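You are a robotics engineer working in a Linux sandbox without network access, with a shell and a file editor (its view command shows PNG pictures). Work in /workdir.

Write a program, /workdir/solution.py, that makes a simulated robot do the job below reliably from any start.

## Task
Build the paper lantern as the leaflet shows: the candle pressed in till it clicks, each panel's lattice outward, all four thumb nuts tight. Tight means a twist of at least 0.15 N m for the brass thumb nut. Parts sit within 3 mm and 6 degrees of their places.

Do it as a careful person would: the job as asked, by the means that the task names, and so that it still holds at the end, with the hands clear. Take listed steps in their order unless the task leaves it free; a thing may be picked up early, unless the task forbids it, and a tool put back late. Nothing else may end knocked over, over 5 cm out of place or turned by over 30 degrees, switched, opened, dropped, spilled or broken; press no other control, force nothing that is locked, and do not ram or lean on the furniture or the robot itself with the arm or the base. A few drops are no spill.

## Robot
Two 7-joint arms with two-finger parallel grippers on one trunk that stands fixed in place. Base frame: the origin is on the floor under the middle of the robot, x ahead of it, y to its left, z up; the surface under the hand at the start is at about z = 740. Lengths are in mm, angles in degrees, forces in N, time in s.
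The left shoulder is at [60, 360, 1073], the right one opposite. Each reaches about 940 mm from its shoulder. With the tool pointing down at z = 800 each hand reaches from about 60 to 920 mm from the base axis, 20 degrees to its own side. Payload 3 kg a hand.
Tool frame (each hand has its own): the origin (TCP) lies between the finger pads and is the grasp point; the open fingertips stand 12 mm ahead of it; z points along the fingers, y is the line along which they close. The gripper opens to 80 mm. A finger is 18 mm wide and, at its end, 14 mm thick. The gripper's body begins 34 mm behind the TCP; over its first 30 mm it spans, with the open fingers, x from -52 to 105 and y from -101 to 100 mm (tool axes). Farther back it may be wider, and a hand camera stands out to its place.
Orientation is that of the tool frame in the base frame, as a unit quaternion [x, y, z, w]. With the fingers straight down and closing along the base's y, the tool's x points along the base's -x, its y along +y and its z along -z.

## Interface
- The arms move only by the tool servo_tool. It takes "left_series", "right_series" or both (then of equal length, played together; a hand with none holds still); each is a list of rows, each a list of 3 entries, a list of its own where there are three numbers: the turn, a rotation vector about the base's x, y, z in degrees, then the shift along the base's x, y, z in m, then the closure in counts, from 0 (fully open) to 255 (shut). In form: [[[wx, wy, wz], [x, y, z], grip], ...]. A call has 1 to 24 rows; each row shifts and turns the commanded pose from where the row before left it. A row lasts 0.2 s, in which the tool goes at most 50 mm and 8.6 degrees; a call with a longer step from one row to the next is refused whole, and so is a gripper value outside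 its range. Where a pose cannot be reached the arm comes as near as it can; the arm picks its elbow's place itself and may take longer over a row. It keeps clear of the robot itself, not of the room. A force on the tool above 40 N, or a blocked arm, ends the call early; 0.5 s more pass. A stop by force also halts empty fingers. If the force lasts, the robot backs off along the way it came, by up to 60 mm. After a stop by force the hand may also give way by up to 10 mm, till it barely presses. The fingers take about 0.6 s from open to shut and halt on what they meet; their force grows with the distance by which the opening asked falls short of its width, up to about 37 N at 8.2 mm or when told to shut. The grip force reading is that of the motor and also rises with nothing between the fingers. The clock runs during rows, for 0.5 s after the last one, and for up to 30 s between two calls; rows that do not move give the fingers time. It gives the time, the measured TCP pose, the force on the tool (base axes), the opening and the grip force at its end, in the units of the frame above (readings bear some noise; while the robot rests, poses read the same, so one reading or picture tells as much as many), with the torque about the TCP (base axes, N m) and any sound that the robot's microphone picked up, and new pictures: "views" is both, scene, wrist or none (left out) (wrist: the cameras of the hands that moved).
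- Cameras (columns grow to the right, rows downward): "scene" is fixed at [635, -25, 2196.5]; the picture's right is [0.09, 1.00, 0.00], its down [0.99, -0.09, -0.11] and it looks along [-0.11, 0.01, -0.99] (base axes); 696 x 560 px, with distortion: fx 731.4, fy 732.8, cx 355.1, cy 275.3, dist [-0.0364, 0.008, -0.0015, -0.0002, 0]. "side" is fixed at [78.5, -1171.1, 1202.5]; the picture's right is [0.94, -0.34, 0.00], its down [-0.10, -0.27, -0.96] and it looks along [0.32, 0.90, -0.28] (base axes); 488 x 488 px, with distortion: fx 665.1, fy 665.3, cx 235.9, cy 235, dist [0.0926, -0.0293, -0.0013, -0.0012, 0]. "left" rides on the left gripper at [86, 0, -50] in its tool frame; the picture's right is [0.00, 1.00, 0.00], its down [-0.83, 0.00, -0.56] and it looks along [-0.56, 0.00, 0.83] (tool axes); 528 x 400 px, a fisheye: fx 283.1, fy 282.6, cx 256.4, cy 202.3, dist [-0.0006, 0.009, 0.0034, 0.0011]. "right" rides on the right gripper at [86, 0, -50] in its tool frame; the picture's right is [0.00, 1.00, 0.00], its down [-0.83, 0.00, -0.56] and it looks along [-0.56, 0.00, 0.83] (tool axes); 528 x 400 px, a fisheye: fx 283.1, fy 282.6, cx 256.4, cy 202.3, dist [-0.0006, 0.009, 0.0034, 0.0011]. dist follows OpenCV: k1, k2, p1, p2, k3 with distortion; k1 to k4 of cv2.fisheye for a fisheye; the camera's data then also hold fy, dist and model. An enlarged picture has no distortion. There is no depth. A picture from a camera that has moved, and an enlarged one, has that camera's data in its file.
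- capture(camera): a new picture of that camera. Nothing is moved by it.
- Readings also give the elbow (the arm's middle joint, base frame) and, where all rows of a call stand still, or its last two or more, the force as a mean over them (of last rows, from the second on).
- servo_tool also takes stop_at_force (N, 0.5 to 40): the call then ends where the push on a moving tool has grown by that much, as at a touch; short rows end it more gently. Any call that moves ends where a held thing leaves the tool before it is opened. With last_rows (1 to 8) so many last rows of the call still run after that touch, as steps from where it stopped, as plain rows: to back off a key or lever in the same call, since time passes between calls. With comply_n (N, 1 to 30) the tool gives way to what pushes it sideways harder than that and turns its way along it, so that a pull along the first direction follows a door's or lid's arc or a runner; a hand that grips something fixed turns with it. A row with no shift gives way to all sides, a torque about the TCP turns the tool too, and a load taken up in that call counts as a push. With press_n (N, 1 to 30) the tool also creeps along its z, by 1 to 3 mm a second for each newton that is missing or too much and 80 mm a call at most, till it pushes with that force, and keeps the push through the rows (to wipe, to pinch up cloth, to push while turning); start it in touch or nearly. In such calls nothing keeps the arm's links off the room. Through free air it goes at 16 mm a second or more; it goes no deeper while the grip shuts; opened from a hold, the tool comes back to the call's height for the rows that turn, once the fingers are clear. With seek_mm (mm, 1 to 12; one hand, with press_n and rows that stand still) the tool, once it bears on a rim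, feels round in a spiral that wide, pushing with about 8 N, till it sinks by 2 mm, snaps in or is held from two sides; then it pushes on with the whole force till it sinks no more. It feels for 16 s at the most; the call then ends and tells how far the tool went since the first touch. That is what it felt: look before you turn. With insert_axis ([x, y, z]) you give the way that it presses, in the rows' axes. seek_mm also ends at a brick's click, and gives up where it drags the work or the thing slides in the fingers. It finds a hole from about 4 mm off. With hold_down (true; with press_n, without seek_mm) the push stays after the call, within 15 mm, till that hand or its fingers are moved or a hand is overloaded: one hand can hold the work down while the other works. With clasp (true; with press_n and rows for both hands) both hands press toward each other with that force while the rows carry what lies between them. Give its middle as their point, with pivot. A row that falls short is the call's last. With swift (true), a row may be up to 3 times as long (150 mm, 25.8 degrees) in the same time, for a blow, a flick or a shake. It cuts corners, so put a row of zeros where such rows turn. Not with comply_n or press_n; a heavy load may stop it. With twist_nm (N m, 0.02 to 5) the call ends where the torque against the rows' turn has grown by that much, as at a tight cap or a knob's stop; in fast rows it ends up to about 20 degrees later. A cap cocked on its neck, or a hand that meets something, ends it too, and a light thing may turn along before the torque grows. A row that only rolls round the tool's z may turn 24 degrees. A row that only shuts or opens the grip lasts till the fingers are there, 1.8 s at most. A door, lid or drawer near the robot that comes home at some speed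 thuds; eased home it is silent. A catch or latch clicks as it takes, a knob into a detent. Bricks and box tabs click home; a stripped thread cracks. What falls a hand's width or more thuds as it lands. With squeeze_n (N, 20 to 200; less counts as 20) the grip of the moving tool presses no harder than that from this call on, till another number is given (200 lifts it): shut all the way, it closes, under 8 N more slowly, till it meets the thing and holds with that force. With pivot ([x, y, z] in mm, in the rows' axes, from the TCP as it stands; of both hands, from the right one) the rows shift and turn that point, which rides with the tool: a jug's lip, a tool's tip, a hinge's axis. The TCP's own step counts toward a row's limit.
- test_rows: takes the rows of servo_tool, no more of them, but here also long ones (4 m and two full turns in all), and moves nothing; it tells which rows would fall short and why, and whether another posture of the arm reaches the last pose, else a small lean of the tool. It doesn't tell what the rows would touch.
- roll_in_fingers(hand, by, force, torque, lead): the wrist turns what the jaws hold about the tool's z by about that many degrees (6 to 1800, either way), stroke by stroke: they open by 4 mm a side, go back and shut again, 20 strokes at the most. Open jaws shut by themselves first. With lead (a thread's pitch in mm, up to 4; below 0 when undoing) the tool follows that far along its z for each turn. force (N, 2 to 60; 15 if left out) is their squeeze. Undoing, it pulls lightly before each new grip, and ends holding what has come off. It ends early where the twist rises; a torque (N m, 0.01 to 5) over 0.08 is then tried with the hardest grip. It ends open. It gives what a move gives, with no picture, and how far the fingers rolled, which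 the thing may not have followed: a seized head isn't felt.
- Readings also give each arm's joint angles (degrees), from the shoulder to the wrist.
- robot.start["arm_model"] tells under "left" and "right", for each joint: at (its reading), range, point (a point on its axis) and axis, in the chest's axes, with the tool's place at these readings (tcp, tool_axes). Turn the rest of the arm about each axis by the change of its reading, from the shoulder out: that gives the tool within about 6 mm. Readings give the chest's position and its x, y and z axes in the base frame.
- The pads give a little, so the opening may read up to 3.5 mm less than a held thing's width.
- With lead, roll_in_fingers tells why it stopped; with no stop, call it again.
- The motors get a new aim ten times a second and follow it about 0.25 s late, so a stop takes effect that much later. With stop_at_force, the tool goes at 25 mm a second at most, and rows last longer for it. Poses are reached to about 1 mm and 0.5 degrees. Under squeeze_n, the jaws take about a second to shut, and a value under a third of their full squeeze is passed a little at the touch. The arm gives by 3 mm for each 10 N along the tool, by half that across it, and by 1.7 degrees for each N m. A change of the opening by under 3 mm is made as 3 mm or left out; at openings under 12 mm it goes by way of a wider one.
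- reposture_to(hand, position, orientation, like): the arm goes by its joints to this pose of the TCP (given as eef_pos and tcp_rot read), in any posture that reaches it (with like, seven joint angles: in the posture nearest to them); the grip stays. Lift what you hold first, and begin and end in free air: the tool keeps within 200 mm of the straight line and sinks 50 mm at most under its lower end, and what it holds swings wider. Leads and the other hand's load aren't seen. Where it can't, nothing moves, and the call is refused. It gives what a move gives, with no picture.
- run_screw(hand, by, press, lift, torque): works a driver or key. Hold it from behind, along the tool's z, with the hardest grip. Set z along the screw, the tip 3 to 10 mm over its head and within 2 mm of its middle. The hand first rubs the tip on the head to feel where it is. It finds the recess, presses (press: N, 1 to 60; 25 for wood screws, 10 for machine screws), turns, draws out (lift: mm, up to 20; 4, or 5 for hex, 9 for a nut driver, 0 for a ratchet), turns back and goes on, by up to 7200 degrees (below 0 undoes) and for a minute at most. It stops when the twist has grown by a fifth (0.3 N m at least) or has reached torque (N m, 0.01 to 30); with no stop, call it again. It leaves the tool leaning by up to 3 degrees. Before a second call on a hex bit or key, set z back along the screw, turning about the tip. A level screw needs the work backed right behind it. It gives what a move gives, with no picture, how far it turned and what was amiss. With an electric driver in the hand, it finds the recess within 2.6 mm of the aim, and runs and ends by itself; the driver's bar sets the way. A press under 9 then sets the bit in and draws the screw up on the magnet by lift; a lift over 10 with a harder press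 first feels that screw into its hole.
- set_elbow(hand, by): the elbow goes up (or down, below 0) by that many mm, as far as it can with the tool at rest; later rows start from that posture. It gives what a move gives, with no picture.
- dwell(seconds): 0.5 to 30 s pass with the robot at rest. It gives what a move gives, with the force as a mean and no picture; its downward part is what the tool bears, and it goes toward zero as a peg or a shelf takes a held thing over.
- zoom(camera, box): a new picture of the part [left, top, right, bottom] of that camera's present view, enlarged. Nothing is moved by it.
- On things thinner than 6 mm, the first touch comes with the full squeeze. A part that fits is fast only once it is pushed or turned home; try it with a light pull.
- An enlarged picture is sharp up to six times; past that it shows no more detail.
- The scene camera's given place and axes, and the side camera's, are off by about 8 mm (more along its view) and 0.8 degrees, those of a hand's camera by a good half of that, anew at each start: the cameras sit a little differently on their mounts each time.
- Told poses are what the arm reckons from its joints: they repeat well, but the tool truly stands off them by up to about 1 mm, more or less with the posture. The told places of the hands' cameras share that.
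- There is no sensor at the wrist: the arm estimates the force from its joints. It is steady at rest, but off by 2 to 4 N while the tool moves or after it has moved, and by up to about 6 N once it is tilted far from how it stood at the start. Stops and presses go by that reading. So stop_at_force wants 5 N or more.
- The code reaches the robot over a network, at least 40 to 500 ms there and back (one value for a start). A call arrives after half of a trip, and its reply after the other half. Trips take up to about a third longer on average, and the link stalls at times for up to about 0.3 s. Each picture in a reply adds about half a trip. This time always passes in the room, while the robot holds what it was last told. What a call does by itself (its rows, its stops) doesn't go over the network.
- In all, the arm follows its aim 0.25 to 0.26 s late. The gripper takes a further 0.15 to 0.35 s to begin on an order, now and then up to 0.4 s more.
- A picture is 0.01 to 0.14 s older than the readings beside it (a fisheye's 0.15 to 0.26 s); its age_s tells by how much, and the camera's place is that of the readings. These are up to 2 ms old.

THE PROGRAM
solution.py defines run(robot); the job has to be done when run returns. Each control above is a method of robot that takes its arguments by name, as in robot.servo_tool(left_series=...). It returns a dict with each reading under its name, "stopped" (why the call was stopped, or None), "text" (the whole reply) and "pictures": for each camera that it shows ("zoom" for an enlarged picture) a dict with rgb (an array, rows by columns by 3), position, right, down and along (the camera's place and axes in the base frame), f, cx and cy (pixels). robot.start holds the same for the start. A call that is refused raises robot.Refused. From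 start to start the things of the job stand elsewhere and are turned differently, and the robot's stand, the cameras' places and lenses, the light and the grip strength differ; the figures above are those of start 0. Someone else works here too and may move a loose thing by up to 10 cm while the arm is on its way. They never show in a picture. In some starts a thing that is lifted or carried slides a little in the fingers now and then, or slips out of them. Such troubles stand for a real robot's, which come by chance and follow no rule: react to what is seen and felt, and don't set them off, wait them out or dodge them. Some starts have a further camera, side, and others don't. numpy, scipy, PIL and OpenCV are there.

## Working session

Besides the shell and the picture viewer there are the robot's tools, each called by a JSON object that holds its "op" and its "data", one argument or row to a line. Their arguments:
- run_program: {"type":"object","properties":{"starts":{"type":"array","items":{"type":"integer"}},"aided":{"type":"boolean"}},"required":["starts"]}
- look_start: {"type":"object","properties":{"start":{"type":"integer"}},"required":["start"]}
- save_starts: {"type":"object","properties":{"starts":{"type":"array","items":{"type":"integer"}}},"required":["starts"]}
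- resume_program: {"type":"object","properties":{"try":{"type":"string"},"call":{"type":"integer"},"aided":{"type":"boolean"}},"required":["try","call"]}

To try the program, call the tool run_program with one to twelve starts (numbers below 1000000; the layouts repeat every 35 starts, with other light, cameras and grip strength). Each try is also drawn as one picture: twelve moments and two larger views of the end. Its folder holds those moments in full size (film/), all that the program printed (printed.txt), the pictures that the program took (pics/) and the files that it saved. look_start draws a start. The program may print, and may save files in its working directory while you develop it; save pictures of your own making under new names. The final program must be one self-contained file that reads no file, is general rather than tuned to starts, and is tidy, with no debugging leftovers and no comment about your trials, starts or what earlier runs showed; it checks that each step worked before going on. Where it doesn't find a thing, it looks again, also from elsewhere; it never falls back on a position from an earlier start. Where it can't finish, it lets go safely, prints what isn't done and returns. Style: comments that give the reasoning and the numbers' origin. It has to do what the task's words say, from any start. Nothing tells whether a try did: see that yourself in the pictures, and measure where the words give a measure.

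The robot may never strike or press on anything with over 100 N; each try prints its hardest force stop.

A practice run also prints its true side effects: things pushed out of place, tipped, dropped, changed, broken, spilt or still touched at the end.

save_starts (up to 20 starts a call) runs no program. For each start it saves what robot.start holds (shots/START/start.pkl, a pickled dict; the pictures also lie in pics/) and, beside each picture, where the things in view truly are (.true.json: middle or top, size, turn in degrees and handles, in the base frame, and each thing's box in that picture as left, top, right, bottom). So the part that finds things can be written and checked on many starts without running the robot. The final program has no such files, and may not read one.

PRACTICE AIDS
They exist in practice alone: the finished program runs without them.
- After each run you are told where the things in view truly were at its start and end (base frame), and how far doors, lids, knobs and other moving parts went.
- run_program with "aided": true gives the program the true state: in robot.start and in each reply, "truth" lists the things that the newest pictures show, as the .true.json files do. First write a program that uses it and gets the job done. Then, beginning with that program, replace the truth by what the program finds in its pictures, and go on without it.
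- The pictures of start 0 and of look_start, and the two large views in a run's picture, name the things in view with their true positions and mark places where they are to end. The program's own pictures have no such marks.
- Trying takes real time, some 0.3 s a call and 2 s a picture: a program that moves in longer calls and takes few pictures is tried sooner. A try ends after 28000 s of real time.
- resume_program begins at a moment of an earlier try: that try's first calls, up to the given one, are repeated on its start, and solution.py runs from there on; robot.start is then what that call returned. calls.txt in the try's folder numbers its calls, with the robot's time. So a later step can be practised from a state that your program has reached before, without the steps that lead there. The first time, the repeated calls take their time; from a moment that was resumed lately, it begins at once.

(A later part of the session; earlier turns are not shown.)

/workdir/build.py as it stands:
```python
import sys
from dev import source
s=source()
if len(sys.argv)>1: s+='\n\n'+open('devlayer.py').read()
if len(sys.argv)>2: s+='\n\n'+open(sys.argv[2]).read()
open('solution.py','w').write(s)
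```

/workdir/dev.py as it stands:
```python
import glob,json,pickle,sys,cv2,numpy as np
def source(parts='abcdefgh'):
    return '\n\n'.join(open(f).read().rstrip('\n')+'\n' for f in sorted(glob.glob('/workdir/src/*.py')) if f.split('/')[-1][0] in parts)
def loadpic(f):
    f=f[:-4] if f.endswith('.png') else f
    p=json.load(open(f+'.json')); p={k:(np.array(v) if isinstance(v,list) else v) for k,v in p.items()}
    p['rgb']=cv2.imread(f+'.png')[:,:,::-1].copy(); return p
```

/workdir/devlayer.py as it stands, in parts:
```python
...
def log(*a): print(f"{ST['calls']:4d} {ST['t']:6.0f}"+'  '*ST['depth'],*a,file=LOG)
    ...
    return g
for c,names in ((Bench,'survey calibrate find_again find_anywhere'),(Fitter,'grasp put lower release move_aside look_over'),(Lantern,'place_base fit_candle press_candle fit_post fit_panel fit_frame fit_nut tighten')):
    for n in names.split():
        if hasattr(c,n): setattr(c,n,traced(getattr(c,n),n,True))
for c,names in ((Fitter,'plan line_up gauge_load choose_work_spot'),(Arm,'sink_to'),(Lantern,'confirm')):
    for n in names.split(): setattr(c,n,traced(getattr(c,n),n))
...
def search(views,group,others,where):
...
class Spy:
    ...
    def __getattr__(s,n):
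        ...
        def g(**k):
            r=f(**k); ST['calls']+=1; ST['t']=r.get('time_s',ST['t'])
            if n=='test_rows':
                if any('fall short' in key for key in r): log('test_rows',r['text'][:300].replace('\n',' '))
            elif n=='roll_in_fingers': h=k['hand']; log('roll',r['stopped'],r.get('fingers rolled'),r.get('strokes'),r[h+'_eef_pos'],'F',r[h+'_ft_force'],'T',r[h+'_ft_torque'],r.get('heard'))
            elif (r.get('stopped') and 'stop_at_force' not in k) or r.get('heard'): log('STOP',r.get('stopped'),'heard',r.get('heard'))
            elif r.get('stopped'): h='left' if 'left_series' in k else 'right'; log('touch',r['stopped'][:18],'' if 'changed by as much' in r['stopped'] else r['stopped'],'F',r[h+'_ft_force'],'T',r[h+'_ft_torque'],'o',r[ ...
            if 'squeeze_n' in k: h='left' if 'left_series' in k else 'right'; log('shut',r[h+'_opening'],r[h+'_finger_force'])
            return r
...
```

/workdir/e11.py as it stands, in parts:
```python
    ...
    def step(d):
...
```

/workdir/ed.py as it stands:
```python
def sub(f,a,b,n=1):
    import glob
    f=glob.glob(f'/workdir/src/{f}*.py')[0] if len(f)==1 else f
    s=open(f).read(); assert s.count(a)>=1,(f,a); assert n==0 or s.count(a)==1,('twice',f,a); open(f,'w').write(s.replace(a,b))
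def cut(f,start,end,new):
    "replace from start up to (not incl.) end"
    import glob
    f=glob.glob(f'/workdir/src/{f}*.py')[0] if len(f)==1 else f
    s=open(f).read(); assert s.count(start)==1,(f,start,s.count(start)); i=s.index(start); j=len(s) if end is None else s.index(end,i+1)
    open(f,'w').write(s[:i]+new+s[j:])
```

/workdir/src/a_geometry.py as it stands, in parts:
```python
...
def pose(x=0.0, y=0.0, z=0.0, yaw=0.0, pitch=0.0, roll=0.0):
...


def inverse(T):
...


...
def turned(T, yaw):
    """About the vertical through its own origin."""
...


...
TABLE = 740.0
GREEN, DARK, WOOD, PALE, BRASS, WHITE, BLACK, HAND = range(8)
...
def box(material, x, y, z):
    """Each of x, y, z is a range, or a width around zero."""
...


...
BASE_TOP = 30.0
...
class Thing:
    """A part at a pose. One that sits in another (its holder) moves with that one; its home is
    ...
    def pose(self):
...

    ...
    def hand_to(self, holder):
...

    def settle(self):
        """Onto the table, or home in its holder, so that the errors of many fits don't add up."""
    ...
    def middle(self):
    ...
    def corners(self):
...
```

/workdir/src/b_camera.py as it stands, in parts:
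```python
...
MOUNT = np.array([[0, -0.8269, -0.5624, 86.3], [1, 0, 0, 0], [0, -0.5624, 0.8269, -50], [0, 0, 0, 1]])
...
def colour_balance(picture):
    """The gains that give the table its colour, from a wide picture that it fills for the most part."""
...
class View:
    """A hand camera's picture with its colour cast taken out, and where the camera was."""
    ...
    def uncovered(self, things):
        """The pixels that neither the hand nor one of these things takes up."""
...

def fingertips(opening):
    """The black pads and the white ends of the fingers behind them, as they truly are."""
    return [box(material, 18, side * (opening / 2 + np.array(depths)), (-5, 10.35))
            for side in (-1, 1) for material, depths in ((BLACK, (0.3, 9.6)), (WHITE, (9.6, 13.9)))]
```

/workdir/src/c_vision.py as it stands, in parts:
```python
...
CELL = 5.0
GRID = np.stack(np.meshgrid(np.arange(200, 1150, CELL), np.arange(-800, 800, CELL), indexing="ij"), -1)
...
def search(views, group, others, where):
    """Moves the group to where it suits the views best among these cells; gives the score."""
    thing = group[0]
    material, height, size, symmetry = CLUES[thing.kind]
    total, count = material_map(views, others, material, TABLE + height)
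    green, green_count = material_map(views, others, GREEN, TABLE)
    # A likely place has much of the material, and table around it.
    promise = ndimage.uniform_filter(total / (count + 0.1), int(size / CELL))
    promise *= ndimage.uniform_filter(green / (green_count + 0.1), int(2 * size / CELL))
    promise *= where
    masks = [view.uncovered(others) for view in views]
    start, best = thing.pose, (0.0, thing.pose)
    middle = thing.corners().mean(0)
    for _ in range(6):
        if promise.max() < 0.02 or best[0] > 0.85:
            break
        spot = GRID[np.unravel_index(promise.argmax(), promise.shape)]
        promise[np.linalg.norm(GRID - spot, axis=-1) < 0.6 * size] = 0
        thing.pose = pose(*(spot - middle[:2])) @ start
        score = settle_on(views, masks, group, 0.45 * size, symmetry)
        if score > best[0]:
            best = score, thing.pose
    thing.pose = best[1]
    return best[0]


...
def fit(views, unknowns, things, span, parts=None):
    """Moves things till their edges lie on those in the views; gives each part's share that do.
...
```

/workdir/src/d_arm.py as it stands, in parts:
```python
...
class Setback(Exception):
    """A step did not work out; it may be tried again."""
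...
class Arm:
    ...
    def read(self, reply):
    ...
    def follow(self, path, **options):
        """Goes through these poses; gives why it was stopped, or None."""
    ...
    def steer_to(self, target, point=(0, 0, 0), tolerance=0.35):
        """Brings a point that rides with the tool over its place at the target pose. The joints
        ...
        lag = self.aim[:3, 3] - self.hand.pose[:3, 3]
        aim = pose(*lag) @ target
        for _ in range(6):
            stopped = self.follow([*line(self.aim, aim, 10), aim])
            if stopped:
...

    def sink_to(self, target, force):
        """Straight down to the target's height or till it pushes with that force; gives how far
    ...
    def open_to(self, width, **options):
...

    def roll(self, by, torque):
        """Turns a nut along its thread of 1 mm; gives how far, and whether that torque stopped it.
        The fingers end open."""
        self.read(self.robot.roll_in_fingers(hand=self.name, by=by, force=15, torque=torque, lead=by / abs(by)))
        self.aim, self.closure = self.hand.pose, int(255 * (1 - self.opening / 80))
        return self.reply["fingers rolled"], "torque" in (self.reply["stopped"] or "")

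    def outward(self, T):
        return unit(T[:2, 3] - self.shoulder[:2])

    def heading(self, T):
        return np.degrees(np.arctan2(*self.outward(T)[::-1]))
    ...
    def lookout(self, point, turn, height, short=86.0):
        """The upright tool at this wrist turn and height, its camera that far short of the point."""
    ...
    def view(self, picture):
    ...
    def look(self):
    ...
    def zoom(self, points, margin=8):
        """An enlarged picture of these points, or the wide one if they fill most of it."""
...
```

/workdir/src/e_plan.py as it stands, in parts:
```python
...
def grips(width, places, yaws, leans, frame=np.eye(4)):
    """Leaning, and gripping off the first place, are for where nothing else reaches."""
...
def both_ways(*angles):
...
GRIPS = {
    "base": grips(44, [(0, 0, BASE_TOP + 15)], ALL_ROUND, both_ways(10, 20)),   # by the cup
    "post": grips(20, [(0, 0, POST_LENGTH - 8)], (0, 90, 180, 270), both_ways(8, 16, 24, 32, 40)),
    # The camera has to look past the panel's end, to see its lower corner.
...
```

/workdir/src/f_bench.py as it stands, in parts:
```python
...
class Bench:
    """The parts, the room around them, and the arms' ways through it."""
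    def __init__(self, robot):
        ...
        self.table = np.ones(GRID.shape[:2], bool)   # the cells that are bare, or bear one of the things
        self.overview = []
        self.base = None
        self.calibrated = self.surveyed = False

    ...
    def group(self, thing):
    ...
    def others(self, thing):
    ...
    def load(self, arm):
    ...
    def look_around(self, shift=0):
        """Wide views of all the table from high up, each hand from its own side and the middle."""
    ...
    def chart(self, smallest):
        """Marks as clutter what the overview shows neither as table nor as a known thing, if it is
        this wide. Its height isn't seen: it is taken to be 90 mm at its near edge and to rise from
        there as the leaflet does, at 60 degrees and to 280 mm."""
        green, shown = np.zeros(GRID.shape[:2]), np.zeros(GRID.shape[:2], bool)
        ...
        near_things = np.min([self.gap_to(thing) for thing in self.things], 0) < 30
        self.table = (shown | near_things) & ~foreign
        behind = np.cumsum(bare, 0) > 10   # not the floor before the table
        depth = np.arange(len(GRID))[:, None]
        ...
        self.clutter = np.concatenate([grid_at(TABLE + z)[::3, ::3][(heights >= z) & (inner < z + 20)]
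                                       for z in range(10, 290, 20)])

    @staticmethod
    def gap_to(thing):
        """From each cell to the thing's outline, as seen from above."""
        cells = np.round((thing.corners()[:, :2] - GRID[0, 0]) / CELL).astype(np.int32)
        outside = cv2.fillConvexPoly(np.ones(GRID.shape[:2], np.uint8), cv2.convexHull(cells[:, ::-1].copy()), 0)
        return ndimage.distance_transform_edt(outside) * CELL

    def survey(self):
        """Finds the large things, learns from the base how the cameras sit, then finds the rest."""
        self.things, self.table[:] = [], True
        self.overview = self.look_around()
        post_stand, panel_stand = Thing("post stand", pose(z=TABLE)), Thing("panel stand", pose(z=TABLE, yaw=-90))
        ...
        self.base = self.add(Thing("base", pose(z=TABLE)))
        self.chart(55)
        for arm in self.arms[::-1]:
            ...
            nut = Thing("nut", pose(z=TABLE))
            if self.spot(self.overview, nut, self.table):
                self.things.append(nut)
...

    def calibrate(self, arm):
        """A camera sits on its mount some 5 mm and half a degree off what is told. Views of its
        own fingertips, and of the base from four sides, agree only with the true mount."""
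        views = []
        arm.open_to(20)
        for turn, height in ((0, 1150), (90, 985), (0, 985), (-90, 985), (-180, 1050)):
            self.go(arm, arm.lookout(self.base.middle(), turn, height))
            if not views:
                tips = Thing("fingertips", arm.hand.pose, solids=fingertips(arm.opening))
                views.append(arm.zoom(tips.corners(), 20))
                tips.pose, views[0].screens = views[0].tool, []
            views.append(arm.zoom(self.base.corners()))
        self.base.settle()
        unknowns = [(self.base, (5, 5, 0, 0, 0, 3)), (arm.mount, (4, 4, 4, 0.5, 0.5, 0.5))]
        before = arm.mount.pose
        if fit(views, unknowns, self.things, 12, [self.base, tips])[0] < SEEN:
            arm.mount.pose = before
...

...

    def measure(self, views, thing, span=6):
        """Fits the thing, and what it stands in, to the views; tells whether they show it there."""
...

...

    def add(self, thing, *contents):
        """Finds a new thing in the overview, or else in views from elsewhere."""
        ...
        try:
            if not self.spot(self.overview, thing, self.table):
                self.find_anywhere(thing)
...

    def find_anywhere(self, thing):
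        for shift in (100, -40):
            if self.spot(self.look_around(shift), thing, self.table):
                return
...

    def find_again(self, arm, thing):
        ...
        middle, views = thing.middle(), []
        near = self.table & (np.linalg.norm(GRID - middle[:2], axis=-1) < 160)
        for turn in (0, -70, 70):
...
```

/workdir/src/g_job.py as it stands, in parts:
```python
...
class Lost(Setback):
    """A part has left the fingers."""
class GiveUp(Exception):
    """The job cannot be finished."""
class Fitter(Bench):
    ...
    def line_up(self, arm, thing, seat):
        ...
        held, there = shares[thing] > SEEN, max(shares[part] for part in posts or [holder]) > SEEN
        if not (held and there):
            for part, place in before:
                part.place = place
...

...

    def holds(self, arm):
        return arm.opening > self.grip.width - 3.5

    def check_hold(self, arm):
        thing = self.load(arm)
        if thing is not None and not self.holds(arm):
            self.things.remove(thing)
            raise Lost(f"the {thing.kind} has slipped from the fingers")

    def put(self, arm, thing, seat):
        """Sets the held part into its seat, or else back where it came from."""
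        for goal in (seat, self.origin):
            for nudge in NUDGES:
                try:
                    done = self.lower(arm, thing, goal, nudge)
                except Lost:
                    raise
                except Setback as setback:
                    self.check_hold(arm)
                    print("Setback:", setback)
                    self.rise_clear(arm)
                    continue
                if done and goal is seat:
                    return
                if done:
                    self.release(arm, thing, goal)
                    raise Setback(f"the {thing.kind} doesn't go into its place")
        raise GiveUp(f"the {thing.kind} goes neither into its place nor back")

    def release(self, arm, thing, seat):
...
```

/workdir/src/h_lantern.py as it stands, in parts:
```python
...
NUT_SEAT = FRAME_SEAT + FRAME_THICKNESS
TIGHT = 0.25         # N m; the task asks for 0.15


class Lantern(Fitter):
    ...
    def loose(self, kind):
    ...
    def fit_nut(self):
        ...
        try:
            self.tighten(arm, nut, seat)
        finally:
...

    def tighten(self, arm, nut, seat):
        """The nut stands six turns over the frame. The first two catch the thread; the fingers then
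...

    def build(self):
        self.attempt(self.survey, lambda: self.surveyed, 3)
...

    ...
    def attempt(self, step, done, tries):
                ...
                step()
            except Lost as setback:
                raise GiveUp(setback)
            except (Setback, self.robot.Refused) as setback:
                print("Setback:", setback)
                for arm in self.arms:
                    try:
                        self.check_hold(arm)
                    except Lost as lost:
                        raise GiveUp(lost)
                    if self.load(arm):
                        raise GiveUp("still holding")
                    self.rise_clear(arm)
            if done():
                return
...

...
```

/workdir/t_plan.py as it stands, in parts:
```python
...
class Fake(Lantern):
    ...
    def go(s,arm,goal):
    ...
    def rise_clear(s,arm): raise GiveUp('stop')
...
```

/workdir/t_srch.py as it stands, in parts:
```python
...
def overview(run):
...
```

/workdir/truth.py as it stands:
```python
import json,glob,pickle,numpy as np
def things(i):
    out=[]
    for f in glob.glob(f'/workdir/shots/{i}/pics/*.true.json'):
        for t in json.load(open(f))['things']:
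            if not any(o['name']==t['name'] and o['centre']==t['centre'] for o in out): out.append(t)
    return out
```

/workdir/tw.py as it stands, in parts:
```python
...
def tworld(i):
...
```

View /workdir/view/m.png

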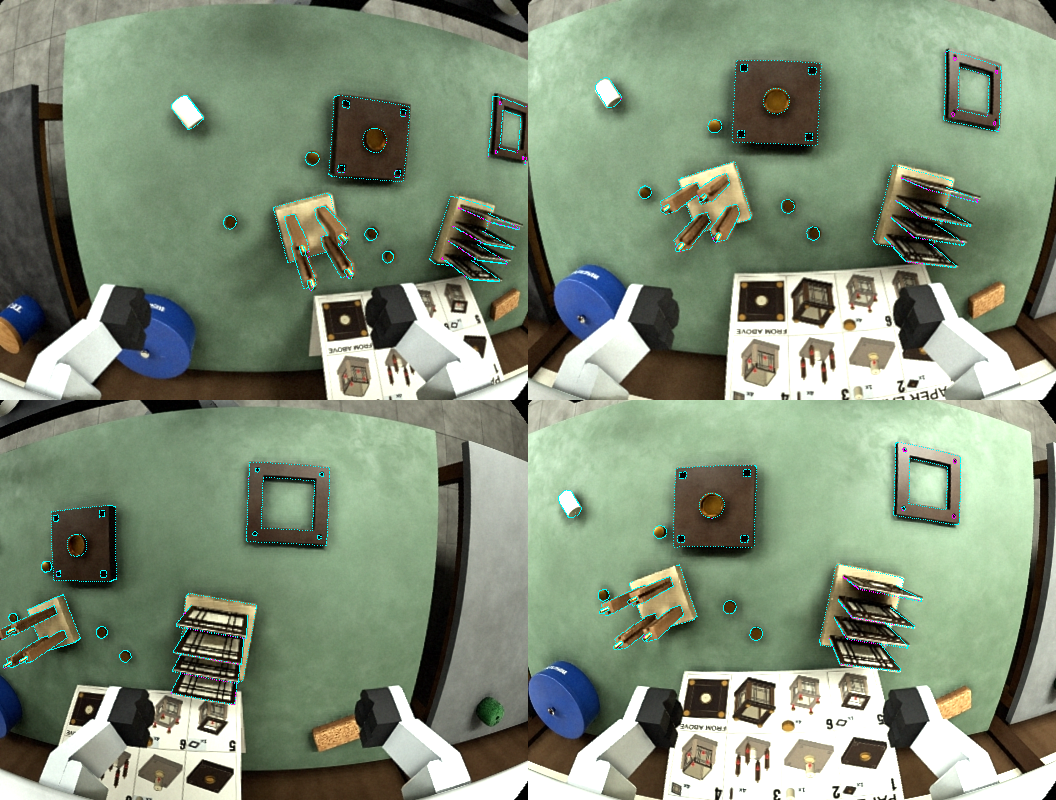

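```bash
cd /workdir; python3 - <<'E'
from ed import *
cut('b','def fingertips',None,'''def fingertips(T, opening):
    """The black pads and the white ends of the fingers behind them. Only the edges around the
    faces toward the camera are plain enough to measure."""
    tips = Thing("fingertips", T, solids=[
        box(material, 18, side * (opening / 2 + np.array(depths)), (-5, 10.35))
        for side in (-1, 1) for material, depths in ((BLACK, (0.3, 9.6)), (WHITE, (9.6, 13.9)))])
    x, y, z = tips.edge_points.T
    plain = (x > 8.9) & (np.abs(y) > opening / 2 + 2) & (np.abs(y) < opening / 2 + 13) & (z > -4)
    tips.edge_points, tips.edge_tangents = tips.edge_points[plain], tips.edge_tangents[plain]
    return tips
''')
E
cat > t_fing.py <<'E'
from tw import *
np.set_printoptions(precision=2,suppress=True,linewidth=200)
def pp(T): return '(%.2f %.2f %.2f|%.2f %.2f %.2f)'%(*T[:3,3],*Rotation.from_matrix(T[:3,:3]).as_euler('xyz',degrees=True))
for st in (0,5):
  for w,fs in (('009_right',('012','016')),('021_left',('024','028'))):
    bal=colour_balance(loadpic(f'runs/024_start{st}/pics/{w}'))
    for f,o in zip(fs,(70.1,20.2)):
        p=loadpic(f'runs/024_start{st}/pics/{f}_zoom.png')
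        mount=Thing('camera',MOUNT,solids=[]); v=View(p,mount,bal,[])
        F=fingertips(v.tool,o)
        r=fit([v],[(mount,(4,4,4,0,0,1),np.eye(4))],[],12,[F]); print(st,f,r,pp(mount.pose@inverse(MOUNT)))
E
python3 t_fing.py; cat > t_x.py <<'E'
exec(open('t_srch.py').read().split("if __name__")[0])
class R: start=pickle.load(open('shots/0/start.pkl','rb'))
b=Bench(R); b.overview=overview('025_start0'); b.things=[t for t in tworld(0) if t.kind not in('candle','nut','frame')]
for s in (55,75):
    b.chart(s); print(s,b.table[int((461-200)/5),int((-413+800)/5)],b.table[int((850-200)/5),int((80+800)/5)])
E
python3 t_x.py
```

```text
0 012 [1.] (-5.22 -0.72 4.82|0.00 0.00 0.25)
0 016 [1.] (-5.28 -0.81 4.91|-0.00 0.00 0.27)
0 024 [1.] (1.16 0.84 0.56|0.00 0.00 0.23)
0 028 [1.] (1.46 0.73 0.38|0.00 0.00 0.17)
5 012 [1.] (-0.63 6.22 -5.48|0.00 0.00 0.52)
5 016 [1.] (-0.32 6.04 -5.70|0.00 0.00 0.47)
5 024 [1.] (0.97 -0.36 7.42|0.00 0.00 -0.17)
5 028 [1.] (1.65 -0.46 6.99|0.00 0.00 -0.28)
55 True False
75 True False
```

```bash
cd /workdir; cat > t_x.py <<'E'
exec(open('t_srch.py').read().split("if __name__")[0])
class R: start=pickle.load(open('shots/0/start.pkl','rb'))
b=Bench(R); b.overview=V=overview('025_start0'); b.things=[t for t in tworld(0) if t.kind not in('candle','nut','frame')]
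M=[v.mount.pose for v in V]
for v in V: v.mount.pose=MOUNT
b.chart(55)
for v,m in zip(V,M): v.mount.pose=m
_s=settle_on
def settle_on(views,masks,group,r,s):
    p=group[0].middle(); x=_s(views,masks,group,r,s); print(p.round(),group[0].middle().round(),round(x,2)); return x
c=Thing('candle',pose(z=TABLE)@LYING); search(V,[c],b.things,b.table)
i,j=int((461-200)/5),int((-413+800)/5); print(b.table[i-6:i+7,j-6:j+7].astype(int).sum())
E
python3 t_x.py
```

```text
169
```

```bash
cd /workdir; sed -i 's/^c=Thing(.candle/import tw; tw.settle_on=settle_on\nc=Thing('"'"'candle/' t_x.py; python3 t_x.py
```

```text
[300. 675. 758.] [287. 691. 758.] 0.61
[395. 670. 758.] [403. 678. 758.] 0.46
[840. -35. 758.] [845. -49. 758.] 0.57
[425. 670. 758.] [405. 678. 758.] 0.46
[840.  70. 758.] [848.  57. 758.] 0.62
[280. 665. 758.] [288. 685. 758.] 0.59
169
```

```bash
cd /workdir; python3 - <<'E'
from ed import *
cut('c','    # A likely place has much of the material','    masks = [view.uncovered(others)','''    # A likely place has much of the material, and table all around it.
    green = (green + 0.07) / (green_count + 0.1)
    inner, outer = int(1.6 * size / CELL), int(1.6 * size / CELL) + 6
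    ring = ((outer ** 2 * ndimage.uniform_filter(green, outer) - inner ** 2 * ndimage.uniform_filter(green, inner))
            / (outer ** 2 - inner ** 2))
    promise = ndimage.uniform_filter(total / (count + 0.1), int(size / CELL)) * ring ** 2 * where
''')
sub('c','''    for _ in range(6):
        if promise.max() < 0.02 or''','''    for _ in range(8):
        if promise.max() < 0.02 or''')
sub('f','''        self.table = (shown | near_things) & ~foreign
''','''        patches = ndimage.label(ndimage.binary_opening(bare, np.ones((5, 5))))[0]
        top = np.argwhere(patches == 1 + np.bincount(patches.ravel(), minlength=2)[1:].argmax())
        self.table = self.filled(top) & (shown | near_things) & ~foreign
''')
cut('f','''    @staticmethod
    def gap_to''','    def survey','''    @staticmethod
    def filled(cells):
        """The cells within the convex outline of these."""
        outline = cv2.convexHull(np.round(cells[:, ::-1]).astype(np.int32))
        return cv2.fillConvexPoly(np.zeros(GRID.shape[:2], np.uint8), outline, 1) > 0

    def gap_to(self, thing):
        """From each cell to the thing's outline, as seen from above."""
        return ndimage.distance_transform_edt(~self.filled((thing.corners()[:, :2] - GRID[0, 0]) / CELL)) * CELL

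''')
sub('f','np.round(cells[:, ::-1]).astype(np.int32))','np.round(cells[:, ::-1]).astype(np.int32).copy())')
sub('f','self.chart(55)','self.chart(75)')
cut('f','    def calibrate(self, arm):','        self.base.settle()','''    def calibrate(self, arm):
        """A camera sits on its mount some 5 mm and half a degree off what is told. Views of its
        own fingertips, and of the base from four sides, agree only with the true mount."""
        views = []
        arm.open_to(70)
        for turn, height in ((0, 1150), (90, 985), (0, 985), (-90, 985), (-180, 1050)):
            self.go(arm, arm.lookout(self.base.middle(), turn, height))
            views.append(arm.zoom(self.base.corners()))
            if len(views) == 1:
                tips = fingertips(views[0].tool, arm.opening)
                views.append(arm.zoom(tips.corners(), 20))
                views[1].screens = []
''')
sub('f','''        if fit(views, unknowns, self.things, 12, [self.base, tips])[0] < SEEN:''','''        if fit(views, unknowns, self.things, 12, [self.base, tips])[0] < SEEN:''')
cut('f','    def measure(self, views, thing, span=6):','    def add(self','''    def measure(self, views, thing, span=6, least=SEEN):
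        """Fits the thing, and what it stands in, to the views; tells whether they show it there."""
        chain = [thing]
        while chain[-1].holder is not None:
            chain.append(chain[-1].holder)
        root = chain.pop()
        if root.kind.endswith("stand"):   # the neighbours lean within their play too
            chain = self.group(root)[1:]
        before = [(part, part.place) for part in (root, *chain)]
        for part in (root, *chain):
            part.settle()
        unknowns = [(root, ON_TABLE, pose(*root.middle()))] + [(part, PLAY[part.kind]) for part in chain]
        parts = [thing] + [part for part in self.group(root) if part is not thing]
        found = fit(views, unknowns, self.things, span, parts)[0] > least
        root.settle()
        if not found:
            for part, place in before:
                part.place = place
        return found

    def spot(self, views, thing, where):
        """Searches these cells for a thing that stands on the table; tells whether it is there."""
        before = thing.pose
        for _ in range(3):
            if search(views, self.group(thing), self.others(thing), where) < 0.45:
                break
            if not self.calibrated or self.measure(views, thing, 8, SEEN + 0.1):
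                return True
            where = where & (np.linalg.norm(GRID - thing.middle()[:2], axis=-1) > 40)
        thing.pose = before
        return False

''')
sub('g','''        if not (held and there):
            for part, place in before:''','''        holder.settle()
        if not (held and there):
            for part, place in before:''')
sub('e','''    "base": grips(44, [(0, 0, BASE_TOP + 15)], ALL_ROUND, both_ways(10, 20)),   # by the cup
''','''    "base": [grip for lean in both_ways(10, 20)   # by the cup, which is so low that all its height is needed
             for grip in grips(44, [(0, 0, BASE_TOP + 12.5 + abs(lean) / 8)], ALL_ROUND, [lean])],
''')
E
python3 t_x.py
```

```text
[ 455. -420.  758.] [ 462. -413.  758.] 0.74
[ 470. -405.  758.] [ 461. -413.  758.] 0.74
[ 240. -390.  758.] [ 234. -387.  758.] 0.71
[ 240. -535.  758.] [ 238. -516.  758.] 0.71
[ 245. -365.  758.] [ 234. -384.  758.] 0.71
[ 240. -415.  758.] [ 235. -435.  758.] 0.7
[240. 385. 758.] [231. 398. 758.] 0.71
[ 245. -510.  758.] [ 238. -497.  758.] 0.72
169
```

```bash
cd /workdir; python3 - <<'E'
from ed import *
sub('f','''        self.table = self.filled(top) & (shown | near_things) & ~foreign
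''','''        top = self.filled(top) & ~foreign
        self.table = top & (shown | near_things)
''')
sub('f','''                                       for z in range(10, 290, 20)])
''','''                                       for z in range(10, 290, 20)])
        return top
''')
sub('f','''that it, rise from''' if 0 else '''        there as the leaflet does, at 60 degrees and to 280 mm."""''','''        there as the leaflet does, at 60 degrees and to 280 mm. Gives the rest of the table's top."""''')
sub('f','        self.chart(75)\n','        self.field = ndimage.binary_erosion(self.chart(75), iterations=4)\n')
sub('f','''        self.overview = []
''','''        self.field = self.table.copy()               # the cells where the middle of a part may be
        self.overview = []
''')
sub('f','self.things, self.table[:] = [], True','self.things, self.field[:] = [], True')
sub('f','self.spot(self.overview, nut, self.table)','self.spot(self.overview, nut, self.field)')
sub('f','self.spot(self.overview, thing, self.table)','self.spot(self.overview, thing, self.field)')
sub('f','self.spot(self.look_around(shift), thing, self.table)','self.spot(self.look_around(shift), thing, self.field)')
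sub('f','near = self.table & (','near = self.field & (')

# losing a part: first version
sub('g','''    def holds(self, arm):
        return arm.opening > self.grip.width - 3.5

    def check_hold(self, arm):
        thing = self.load(arm)
        if thing is not None and not self.holds(arm):
            self.things.remove(thing)
            raise Lost(f"the {thing.kind} has slipped from the fingers")
''','''    def holds(self, arm):
        return arm.opening > self.grip.width - 3.5 and "left the tool" not in (arm.reply["stopped"] or "")

    def check_hold(self, arm):
        thing = self.load(arm)
        if thing is not None and not self.holds(arm):
            raise Lost(f"the {thing.kind} has slipped from the fingers")

    def look_for_dropped(self, arm, thing):
        """A part that has slipped from the fingers may be back in its stand, or on the table."""
        T = thing.pose
        thing.hand_to(None)
        arm.open_to(self.grip.opening)
        self.rise_clear(arm)
        self.use(arm)
        views = []
        near = self.field & (np.linalg.norm(GRID - T[:2, 3], axis=-1) < 200)
        for turn in (0, -70, 70):
            self.go(arm, arm.lookout(T[:3, 3], turn, 1080))
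            views.append(arm.look())
            thing.holder, thing.place, thing.home = self.origin.holder, self.origin.place, self.origin.place
            if self.measure(views, thing, 8, SEEN + 0.1):
                return
            thing.holder = None
            if self.origin.holder is None and self.spot(views, thing, near):
                return
        self.things.remove(thing)
        raise GiveUp(f"the {thing.kind} that was dropped is not to be seen")
''')
cut('h','    def tighten(self, arm, nut, seat):','    def build(self):','''    def tighten(self, arm, seat):
        """The nut stands some seven turns over the frame. The first two catch the thread; the
        fingers then go down to where it will end. Rolling doesn't feel a nut that is tight
        already, so the twist is measured whenever it may be."""
        low = (seat.pose @ self.grip.place)[2, 3] + 1
        for turns in range(2, 14, 2):
            stopped = arm.roll(720, TIGHT)
            if "nothing" in stopped:
                raise Setback("the nut has left its stud")
            if (stopped or turns >= 8) and self.twist(arm) > SURELY_TIGHT:
                return
            if arm.hand.pose[2, 3] > low + 1.5:
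                arm.sink_to(pose(z=low), 6)
        raise Setback("the nut doesn't get tight")

    def twist(self, arm):
        """Turns the nut on in small steps with the hardest grip; gives the twist that it bore."""
        at_rest, twist = arm.mean_torque(), 0.0
        arm.open_to(0, squeeze_n=200)
        for _ in range(8):
            arm.follow([turned(arm.aim, -4)] * 2)
            twist = arm.mean_torque() - at_rest
            if twist > SURELY_TIGHT:
                break
        arm.open_to(self.grip.opening)
        return twist

''')
sub('h','self.tighten(arm, nut, seat)','self.tighten(arm, seat)')
sub('h','''TIGHT = 0.25         # N m; the task asks for 0.15
''','''TIGHT = 0.25         # N m; the task asks for 0.15, and the pads slip from about 0.3 on
SURELY_TIGHT = 0.2   # as measured, to about 0.04
''')
cut('d','    def roll(self, by, torque):','    def outward','''    def roll(self, by, torque):
        """Turns a nut down its thread of 1 mm; gives why that ended early, if it did. The fingers end open."""
        self.read(self.robot.roll_in_fingers(hand=self.name, by=by, force=15, torque=torque, lead=1.0))
        self.aim, self.closure = self.hand.pose, int(255 * (1 - self.opening / 80))
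        return self.reply["stopped"] or ""

    def mean_torque(self):
        """About the vertical. A single reading is off by some 0.07 N m."""
        return np.mean([self.robot.dwell(seconds=0.5)[self.name + "_ft_torque"][2] for _ in range(6)])

''')
cut('h','            except Lost as setback:','            if done():','''            except (Setback, self.robot.Refused) as setback:
                print("Setback:", setback)
                for arm in self.arms:
                    if self.load(arm) and not self.holds(arm):
                        self.look_for_dropped(arm, self.load(arm))
                    elif self.load(arm):
                        raise GiveUp("still holding")
                    self.rise_clear(arm)
                if any(thing.holder is self.base for thing in self.loose("nut")):
                    raise GiveUp("a nut is not confirmed")
''')
sub('devlayer.py',"(Fitter,'grasp put lower release move_aside look_over')","(Fitter,'grasp put lower release move_aside look_over look_for_dropped')")
sub('devlayer.py',"(Lantern,'confirm')","(Lantern,'confirm twist')")
sub('devlayer.py',"if 'squeeze_n' in k: h=","if 0: h=")
open('devlayer.py','a').write('''
_lfd=Fitter.look_for_dropped
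def lfd(s,arm,thing):
    dump(s,f"state{ST['calls']}.pkl"); return _lfd(s,arm,thing)
Fitter.look_for_dropped=lfd
def dump(s,f):
    D=dict(things=[(t.kind,t.place,t.home,s.things.index(t.holder) if t.holder in s.things else (None if t.holder is None else [a.name for a in s.arms if a.hand is t.holder][0]),t in s.fitted) for t in s.things],
      arms=[(a.mount.pose,a.balance,a.aim,a.closure,vars(a.lens)) for a in s.arms],clutter=s.clutter.astype(np.float32),table=s.table,field=s.field,work=s.work_spot,sorted=s.panels_sorted,
      grip=s.grip and (s.grip.place,s.grip.width),origin=s.origin and (s.origin.place,s.things.index(s.origin.holder) if s.origin.holder else None))
    pickle.dump(D,open(f,'wb'))
_attempt=Lantern.attempt
def attempt(s,step,done,tries):
    def st():
        if s.surveyed: dump(s,f"step{ST['calls']}.pkl")
        step()
    return _attempt(s,st,done,tries)
Lantern.attempt=attempt
_open=Arm.open_to
def open_to(s,w,**k):
    _open(s,w,**k)
    if w==0: log('shut',s.opening,s.reply[s.name+'_finger_force'])
Arm.open_to=open_to
''')
E
python3 build.py dev; python3 t_plan.py 330 0 10
```

```text
0  l:base*[480,-10,top828] candle/45 p p p p P P P P l:frame n n n n 29s
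10  l:base*[450,-25,top892] l:candle* candle/45 p p p p panel P P P l:frame n n n n 27s
```

{"op": "run_program", "data": {
  "starts": [1,2,3,4,5,7]
}}

```text
start 1: the program ran to its end; ended at 1217 s after 593 calls; force stops 0; side effects: none; picture: runs/027_start1/film.png
truly, at the start (base frame, mm): lantern base middle [646.0, 28.0, 760.0], turned 161.0 degrees; lantern post middle [670.0, -110.0, 835.0], turned 0.0 degrees; paper panel middle [631.0, 230.0, 812.0], turned -96.0 degrees; lantern post middle [670.0, -170.0, 835.0], turned -90.0 degrees; paper panel middle [675.0, 225.0, 812.0], turned -96.0 degrees; lantern post middle [730.0, -170.0, 835.0], turned 90.0 degrees; paper panel middle [711.0, 221.0, 812.0], turned -96.0 degrees; lantern post middle [730.0, -110.0, 835.0], turned 180.0 degrees; paper panel middle [755.0, 216.0, 812.0], turned -96.0 degrees; lantern top frame middle [470.0, 338.0, 747.0], turned 127.0 degrees; candle middle [667.0, -292.0, 758.0], turned 145.0 degrees; brass thumb nut middle [741.0, -234.0, 748.0], turned -89.0 degrees; brass thumb nut middle [526.0, -115.0, 748.0], turned -71.0 degrees; brass thumb nut middle [863.0, -302.0, 748.0], turned 87.0 degrees; brass thumb nut middle [393.0, -197.0, 748.0], turned 97.0 degrees; post stand middle [700.0, -140.0, 754.0], turned -90.0 degrees
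truly, at the end (base frame, mm): lantern base middle [451.0, 49.0, 760.0], turned 141.0 degrees; lantern post middle [459.0, -36.0, 837.0], turned 51.0 degrees; paper panel middle [404.0, 86.0, 834.0], turned -129.0 degrees; lantern post middle [366.0, 40.0, 837.0], turned -43.0 degrees; paper panel middle [489.0, 95.0, 834.0], turned 140.0 degrees; lantern post middle [535.0, 57.0, 837.0], turned 141.0 degrees; paper panel middle [497.0, 10.0, 834.0], turned 51.0 degrees; lantern post middle [442.0, 133.0, 837.0], turned -129.0 degrees; paper panel middle [412.0, 2.0, 834.0], turned -39.0 degrees; lantern top frame middle [450.0, 48.0, 907.0], turned 140.0 degrees; candle middle [451.0, 49.0, 800.0], turned -144.0 degrees; brass thumb nut middle [741.0, -234.0, 748.0], turned -89.0 degrees; brass thumb nut middle [526.0, -115.0, 748.0], turned -71.0 degrees; brass thumb nut middle [863.0, -302.0, 748.0], turned 87.0 degrees; brass thumb nut middle [366.0, 40.0, 922.0], turned 146.0 degrees
Setback: the nut doesn't get tight
Giving up: a nut is not confirmed
Not fitted: 4 of 4 nut
real 1975s cpu 87s sim 1217s calls 593

start 2: the program ran to its end; ended at 2054 s after 866 calls; force stops 0; side effects: none; picture: runs/027_start2/film.png
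truly, at the start (base frame, mm): lantern base middle [575.0, 37.0, 760.0], turned 66.0 degrees; lantern post middle [670.0, -110.0, 835.0], turned 0.0 degrees; paper panel middle [505.0, 226.0, 812.0], turned -66.0 degrees; lantern post middle [670.0, -170.0, 835.0], turned -90.0 degrees; paper panel middle [546.0, 244.0, 812.0], turned -66.0 degrees; lantern post middle [730.0, -170.0, 835.0], turned 90.0 degrees; paper panel middle [578.0, 258.0, 812.0], turned -66.0 degrees; lantern post middle [730.0, -110.0, 835.0], turned 180.0 degrees; paper panel middle [619.0, 276.0, 812.0], turned -66.0 degrees; lantern top frame middle [613.0, 446.0, 747.0], turned -176.0 degrees; candle middle [588.0, -229.0, 758.0], turned 86.0 degrees; brass thumb nut middle [808.0, -286.0, 748.0], turned 84.0 degrees; brass thumb nut middle [763.0, -242.0, 748.0], turned -60.0 degrees; brass thumb nut middle [616.0, -100.0, 748.0], turned -91.0 degrees; brass thumb nut middle [515.0, -181.0, 748.0], turned 70.0 degrees; panel stand middle [562.0, 251.0, 753.0], turned -66.0 degrees
truly, at the end (base frame, mm): lantern base middle [442.0, -11.0, 760.0], turned 44.0 degrees; lantern post middle [440.0, -96.0, 837.0], turned 42.0 degrees; paper panel middle [398.0, -53.0, 834.0], turned -46.0 degrees; lantern post middle [357.0, -9.0, 837.0], turned -49.0 degrees; paper panel middle [485.0, 30.0, 834.0], turned 133.0 degrees; lantern post middle [526.0, -14.0, 837.0], turned 131.0 degrees; paper panel middle [483.0, -55.0, 834.0], turned 44.0 degrees; lantern post middle [445.0, 74.0, 837.0], turned -137.0 degrees; paper panel middle [401.0, 32.0, 834.0], turned -136.0 degrees; lantern top frame middle [442.0, -12.0, 907.0], turned 134.0 degrees; candle middle [442.0, -11.0, 800.0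], turned 112.0 degrees; brass thumb nut middle [357.0, -9.0, 922.0], turned 142.0 degrees; brass thumb nut middle [526.0, -14.0, 923.0], turned -134.0 degrees; brass thumb nut middle [445.0, 74.0, 923.0], turned -24.0 degrees; brass thumb nut middle [440.0, -96.0, 922.0], turned 1.0 degrees
Setback: the post is not in its place
Setback: the nut doesn't get tight
Giving up: a nut is not confirmed
Not fitted: 1 of 4 nut
real 3678s cpu 115s sim 2054s calls 866

start 3: the program ran to its end; ended at 518 s after 153 calls; force stops 0; side effects: none; picture: runs/027_start3/film.png
truly, at the start (base frame, mm): lantern base middle [717.0, -70.0, 760.0], turned -6.0 degrees; lantern post middle [677.0, -214.0, 835.0], turned -19.0 degrees; paper panel middle [643.0, 137.0, 812.0], turned -90.0 degrees; lantern post middle [658.0, -270.0, 835.0], turned -109.0 degrees; paper panel middle [687.0, 137.0, 812.0], turned -90.0 degrees; lantern post middle [714.0, -290.0, 835.0], turned 71.0 degrees; paper panel middle [723.0, 138.0, 812.0], turned -90.0 degrees; lantern post middle [734.0, -234.0, 835.0], turned 161.0 degrees; paper panel middle [767.0, 138.0, 812.0], turned -90.0 degrees; lantern top frame middle [567.0, 322.0, 747.0], turned 172.0 degrees; candle middle [738.0, -418.0, 758.0], turned 5.0 degrees; brass thumb nut middle [921.0, -241.0, 748.0], turned 136.0 degrees; brass thumb nut middle [462.0, -82.0, 748.0], turned -16.0 degrees; brass thumb nut middle [804.0, -245.0, 748.0], turned -56.0 degrees; brass thumb nut middle [581.0, -190.0, 748.0], turned 74.0 degrees; panel stand middle [705.0, 137.0, 753.0], turned -90.0 degrees
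truly, at the end (base frame, mm): lantern base middle [717.0, -70.0, 760.0], turned -6.0 degrees; lantern post middle [677.0, -214.0, 835.0], turned -19.0 degrees; paper panel middle [643.0, 137.0, 812.0], turned -90.0 degrees; lantern post middle [658.0, -270.0, 835.0], turned -109.0 degrees; paper panel middle [687.0, 137.0, 812.0], turned -90.0 degrees; lantern post middle [714.0, -290.0, 835.0], turned 71.0 degrees; paper panel middle [723.0, 138.0, 812.0], turned -90.0 degrees; lantern post middle [734.0, -234.0, 835.0], turned 161.0 degrees; paper panel middle [767.0, 138.0, 812.0], turned -90.0 degrees; lantern top frame middle [567.0, 322.0, 747.0], turned 172.0 degrees; candle middle [738.0, -418.0, 758.0], turned 5.0 degrees; brass thumb nut middle [921.0, -241.0, 748.0], turned 136.0 degrees; brass thumb nut middle [462.0, -82.0, 748.0], turned -16.0 degrees; brass thumb nut middle [804.0, -245.0, 748.0], turned -56.0 degrees; brass thumb nut middle [581.0, -190.0, 748.0], turned 74.0 degrees
Setback: the frame is not to be seen
Setback: the frame is not to be seen
Setback: the post stand is not to be seen
Giving up: a step failed again and again
Not fitted: 1 of 1 candle, 4 of 4 post, 4 of 4 panel, 1 of 1 frame, 4 of 4 nut
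real 726s cpu 214s sim 518s calls 153

start 4: the program ran to its end; ended at 527 s after 153 calls; force stops 0; side effects: none; picture: runs/027_start4/film.png
truly, at the start (base frame, mm): lantern base middle [557.0, -55.0, 760.0], turned -169.0 degrees; lantern post middle [727.0, -161.0, 835.0], turned -13.0 degrees; paper panel middle [694.0, 126.0, 812.0], turned -83.0 degrees; lantern post middle [713.0, -219.0, 835.0], turned -103.0 degrees; paper panel middle [737.0, 131.0, 812.0], turned -83.0 degrees; lantern post middle [771.0, -233.0, 835.0], turned 77.0 degrees; paper panel middle [773.0, 136.0, 812.0], turned -83.0 degrees; lantern post middle [785.0, -175.0, 835.0], turned 167.0 degrees; paper panel middle [817.0, 142.0, 812.0], turned -83.0 degrees; lantern top frame middle [661.0, 407.0, 747.0], turned 66.0 degrees; candle middle [569.0, -352.0, 758.0], turned 116.0 degrees; brass thumb nut middle [634.0, -365.0, 748.0], turned -44.0 degrees; brass thumb nut middle [613.0, -255.0, 748.0], turned 126.0 degrees; brass thumb nut middle [436.0, -101.0, 748.0], turned -139.0 degrees; brass thumb nut middle [691.0, -368.0, 748.0], turned -20.0 degrees; post stand middle [749.0, -197.0, 754.0], turned -103.0 degrees
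truly, at the end (base frame, mm): lantern base middle [557.0, -55.0, 760.0], turned -169.0 degrees; lantern post middle [727.0, -161.0, 835.0], turned -13.0 degrees; paper panel middle [694.0, 126.0, 812.0], turned -83.0 degrees; lantern post middle [713.0, -219.0, 835.0], turned -103.0 degrees; paper panel middle [737.0, 131.0, 812.0], turned -83.0 degrees; lantern post middle [771.0, -233.0, 835.0], turned 77.0 degrees; paper panel middle [773.0, 136.0, 812.0], turned -83.0 degrees; lantern post middle [785.0, -175.0, 835.0], turned 167.0 degrees; paper panel middle [817.0, 142.0, 812.0], turned -83.0 degrees; lantern top frame middle [661.0, 407.0, 747.0], turned 66.0 degrees; candle middle [569.0, -352.0, 758.0], turned 116.0 degrees; brass thumb nut middle [634.0, -365.0, 748.0], turned -44.0 degrees; brass thumb nut middle [613.0, -255.0, 748.0], turned 126.0 degrees; brass thumb nut middle [436.0, -101.0, 748.0], turned -139.0 degrees; brass thumb nut middle [691.0, -368.0, 748.0], turned -20.0 degrees
Setback: the frame is not to be seen
Setback: the frame is not to be seen
Setback: the post stand is not to be seen
Giving up: a step failed again and again
Not fitted: 1 of 1 candle, 4 of 4 post, 4 of 4 panel, 1 of 1 frame, 4 of 4 nut
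real 782s cpu 223s sim 527s calls 153

start 5: the program ran to its end; ended at 427 s after 119 calls; force stops 0; side effects: none; picture: runs/027_start5/film.png
truly, at the start (base frame, mm): lantern base middle [723.0, -10.0, 760.0], turned -176.0 degrees; lantern post middle [728.0, -172.0, 835.0], turned 11.0 degrees; paper panel middle [646.0, 167.0, 812.0], turned -88.0 degrees; lantern post middle [740.0, -230.0, 835.0], turned -79.0 degrees; paper panel middle [690.0, 169.0, 812.0], turned -88.0 degrees; lantern post middle [799.0, -218.0, 835.0], turned 101.0 degrees; paper panel middle [726.0, 170.0, 812.0], turned -88.0 degrees; lantern post middle [787.0, -160.0, 835.0], turned -169.0 degrees; paper panel middle [770.0, 172.0, 812.0], turned -88.0 degrees; lantern top frame middle [830.0, 365.0, 747.0], turned 85.0 degrees; candle middle [582.0, -377.0, 758.0], turned 77.0 degrees; brass thumb nut middle [838.0, 24.0, 748.0], turned 150.0 degrees; brass thumb nut middle [804.0, -364.0, 748.0], turned -28.0 degrees; brass thumb nut middle [891.0, -297.0, 748.0], turned -92.0 degrees; brass thumb nut middle [584.0, -215.0, 748.0], turned 148.0 degrees; panel stand middle [708.0, 170.0, 753.0], turned -88.0 degrees
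truly, at the end (base frame, mm): lantern base middle [723.0, -10.0, 760.0], turned -176.0 degrees; lantern post middle [728.0, -172.0, 835.0], turned 11.0 degrees; paper panel middle [646.0, 167.0, 812.0], turned -88.0 degrees; lantern post middle [740.0, -230.0, 835.0], turned -79.0 degrees; paper panel middle [690.0, 169.0, 812.0], turned -88.0 degrees; lantern post middle [799.0, -218.0, 835.0], turned 101.0 degrees; paper panel middle [726.0, 170.0, 812.0], turned -88.0 degrees; lantern post middle [787.0, -160.0, 835.0], turned -169.0 degrees; paper panel middle [770.0, 172.0, 812.0], turned -88.0 degrees; lantern top frame middle [830.0, 365.0, 747.0], turned 85.0 degrees; candle middle [582.0, -377.0, 758.0], turned 77.0 degrees; brass thumb nut middle [838.0, 24.0, 748.0], turned 150.0 degrees; brass thumb nut middle [804.0, -364.0, 748.0], turned -28.0 degrees; brass thumb nut middle [891.0, -297.0, 748.0], turned -92.0 degrees; brass thumb nut middle [584.0, -215.0, 748.0], turned 148.0 degrees
Setback: the frame is not to be seen
Setback: the post stand is not to be seen
Setback: the post stand is not to be seen
Giving up: a step failed again and again
Not fitted: 1 of 1 candle, 4 of 4 post, 4 of 4 panel, 1 of 1 frame, 4 of 4 nut
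real 639s cpu 177s sim 427s calls 119

start 7: the program ran to its end; ended at 438 s after 121 calls; force stops 0; side effects: none; picture: runs/027_start7/film.png
truly, at the start (base frame, mm): lantern base middle [556.0, 25.0, 760.0], turned 178.0 degrees; lantern post middle [749.0, -110.0, 835.0], turned 25.0 degrees; paper panel middle [583.0, 290.0, 812.0], turned -115.0 degrees; lantern post middle [774.0, -164.0, 835.0], turned -65.0 degrees; paper panel middle [623.0, 271.0, 812.0], turned -115.0 degrees; lantern post middle [828.0, -139.0, 835.0], turned 115.0 degrees; paper panel middle [656.0, 256.0, 812.0], turned -115.0 degrees; lantern post middle [803.0, -85.0, 835.0], turned -155.0 degrees; paper panel middle [696.0, 237.0, 812.0], turned -115.0 degrees; lantern top frame middle [607.0, 487.0, 747.0], turned -6.0 degrees; candle middle [435.0, -145.0, 758.0], turned -175.0 degrees; brass thumb nut middle [557.0, -295.0, 748.0], turned 19.0 degrees; brass thumb nut middle [649.0, -284.0, 748.0], turned -71.0 degrees; brass thumb nut middle [592.0, -118.0, 748.0], turned 68.0 degrees; brass thumb nut middle [836.0, -341.0, 748.0], turned 68.0 degrees; panel stand middle [639.0, 263.0, 753.0], turned -115.0 degrees
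truly, at the end (base frame, mm): lantern base middle [556.0, 25.0, 760.0], turned 178.0 degrees; lantern post middle [749.0, -110.0, 835.0], turned 25.0 degrees; paper panel middle [583.0, 290.0, 812.0], turned -115.0 degrees; lantern post middle [774.0, -164.0, 835.0], turned -65.0 degrees; paper panel middle [623.0, 271.0, 812.0], turned -115.0 degrees; lantern post middle [828.0, -139.0, 835.0], turned 115.0 degrees; paper panel middle [656.0, 256.0, 812.0], turned -115.0 degrees; lantern post middle [803.0, -85.0, 835.0], turned -155.0 degrees; paper panel middle [696.0, 237.0, 812.0], turned -115.0 degrees; lantern top frame middle [607.0, 487.0, 747.0], turned -6.0 degrees; candle middle [435.0, -145.0, 758.0], turned -175.0 degrees; brass thumb nut middle [557.0, -295.0, 748.0], turned 19.0 degrees; brass thumb nut middle [649.0, -284.0, 748.0], turned -71.0 degrees; brass thumb nut middle [592.0, -118.0, 748.0], turned 68.0 degrees; brass thumb nut middle [836.0, -341.0, 748.0], turned 68.0 degrees
Setback: the frame is not to be seen
Setback: the post stand is not to be seen
Setback: the panel stand is not to be seen
Giving up: a step failed again and again
Not fitted: 1 of 1 candle, 4 of 4 post, 4 of 4 panel, 1 of 1 frame, 4 of 4 nut
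real 691s cpu 220s sim 438s calls 121
```

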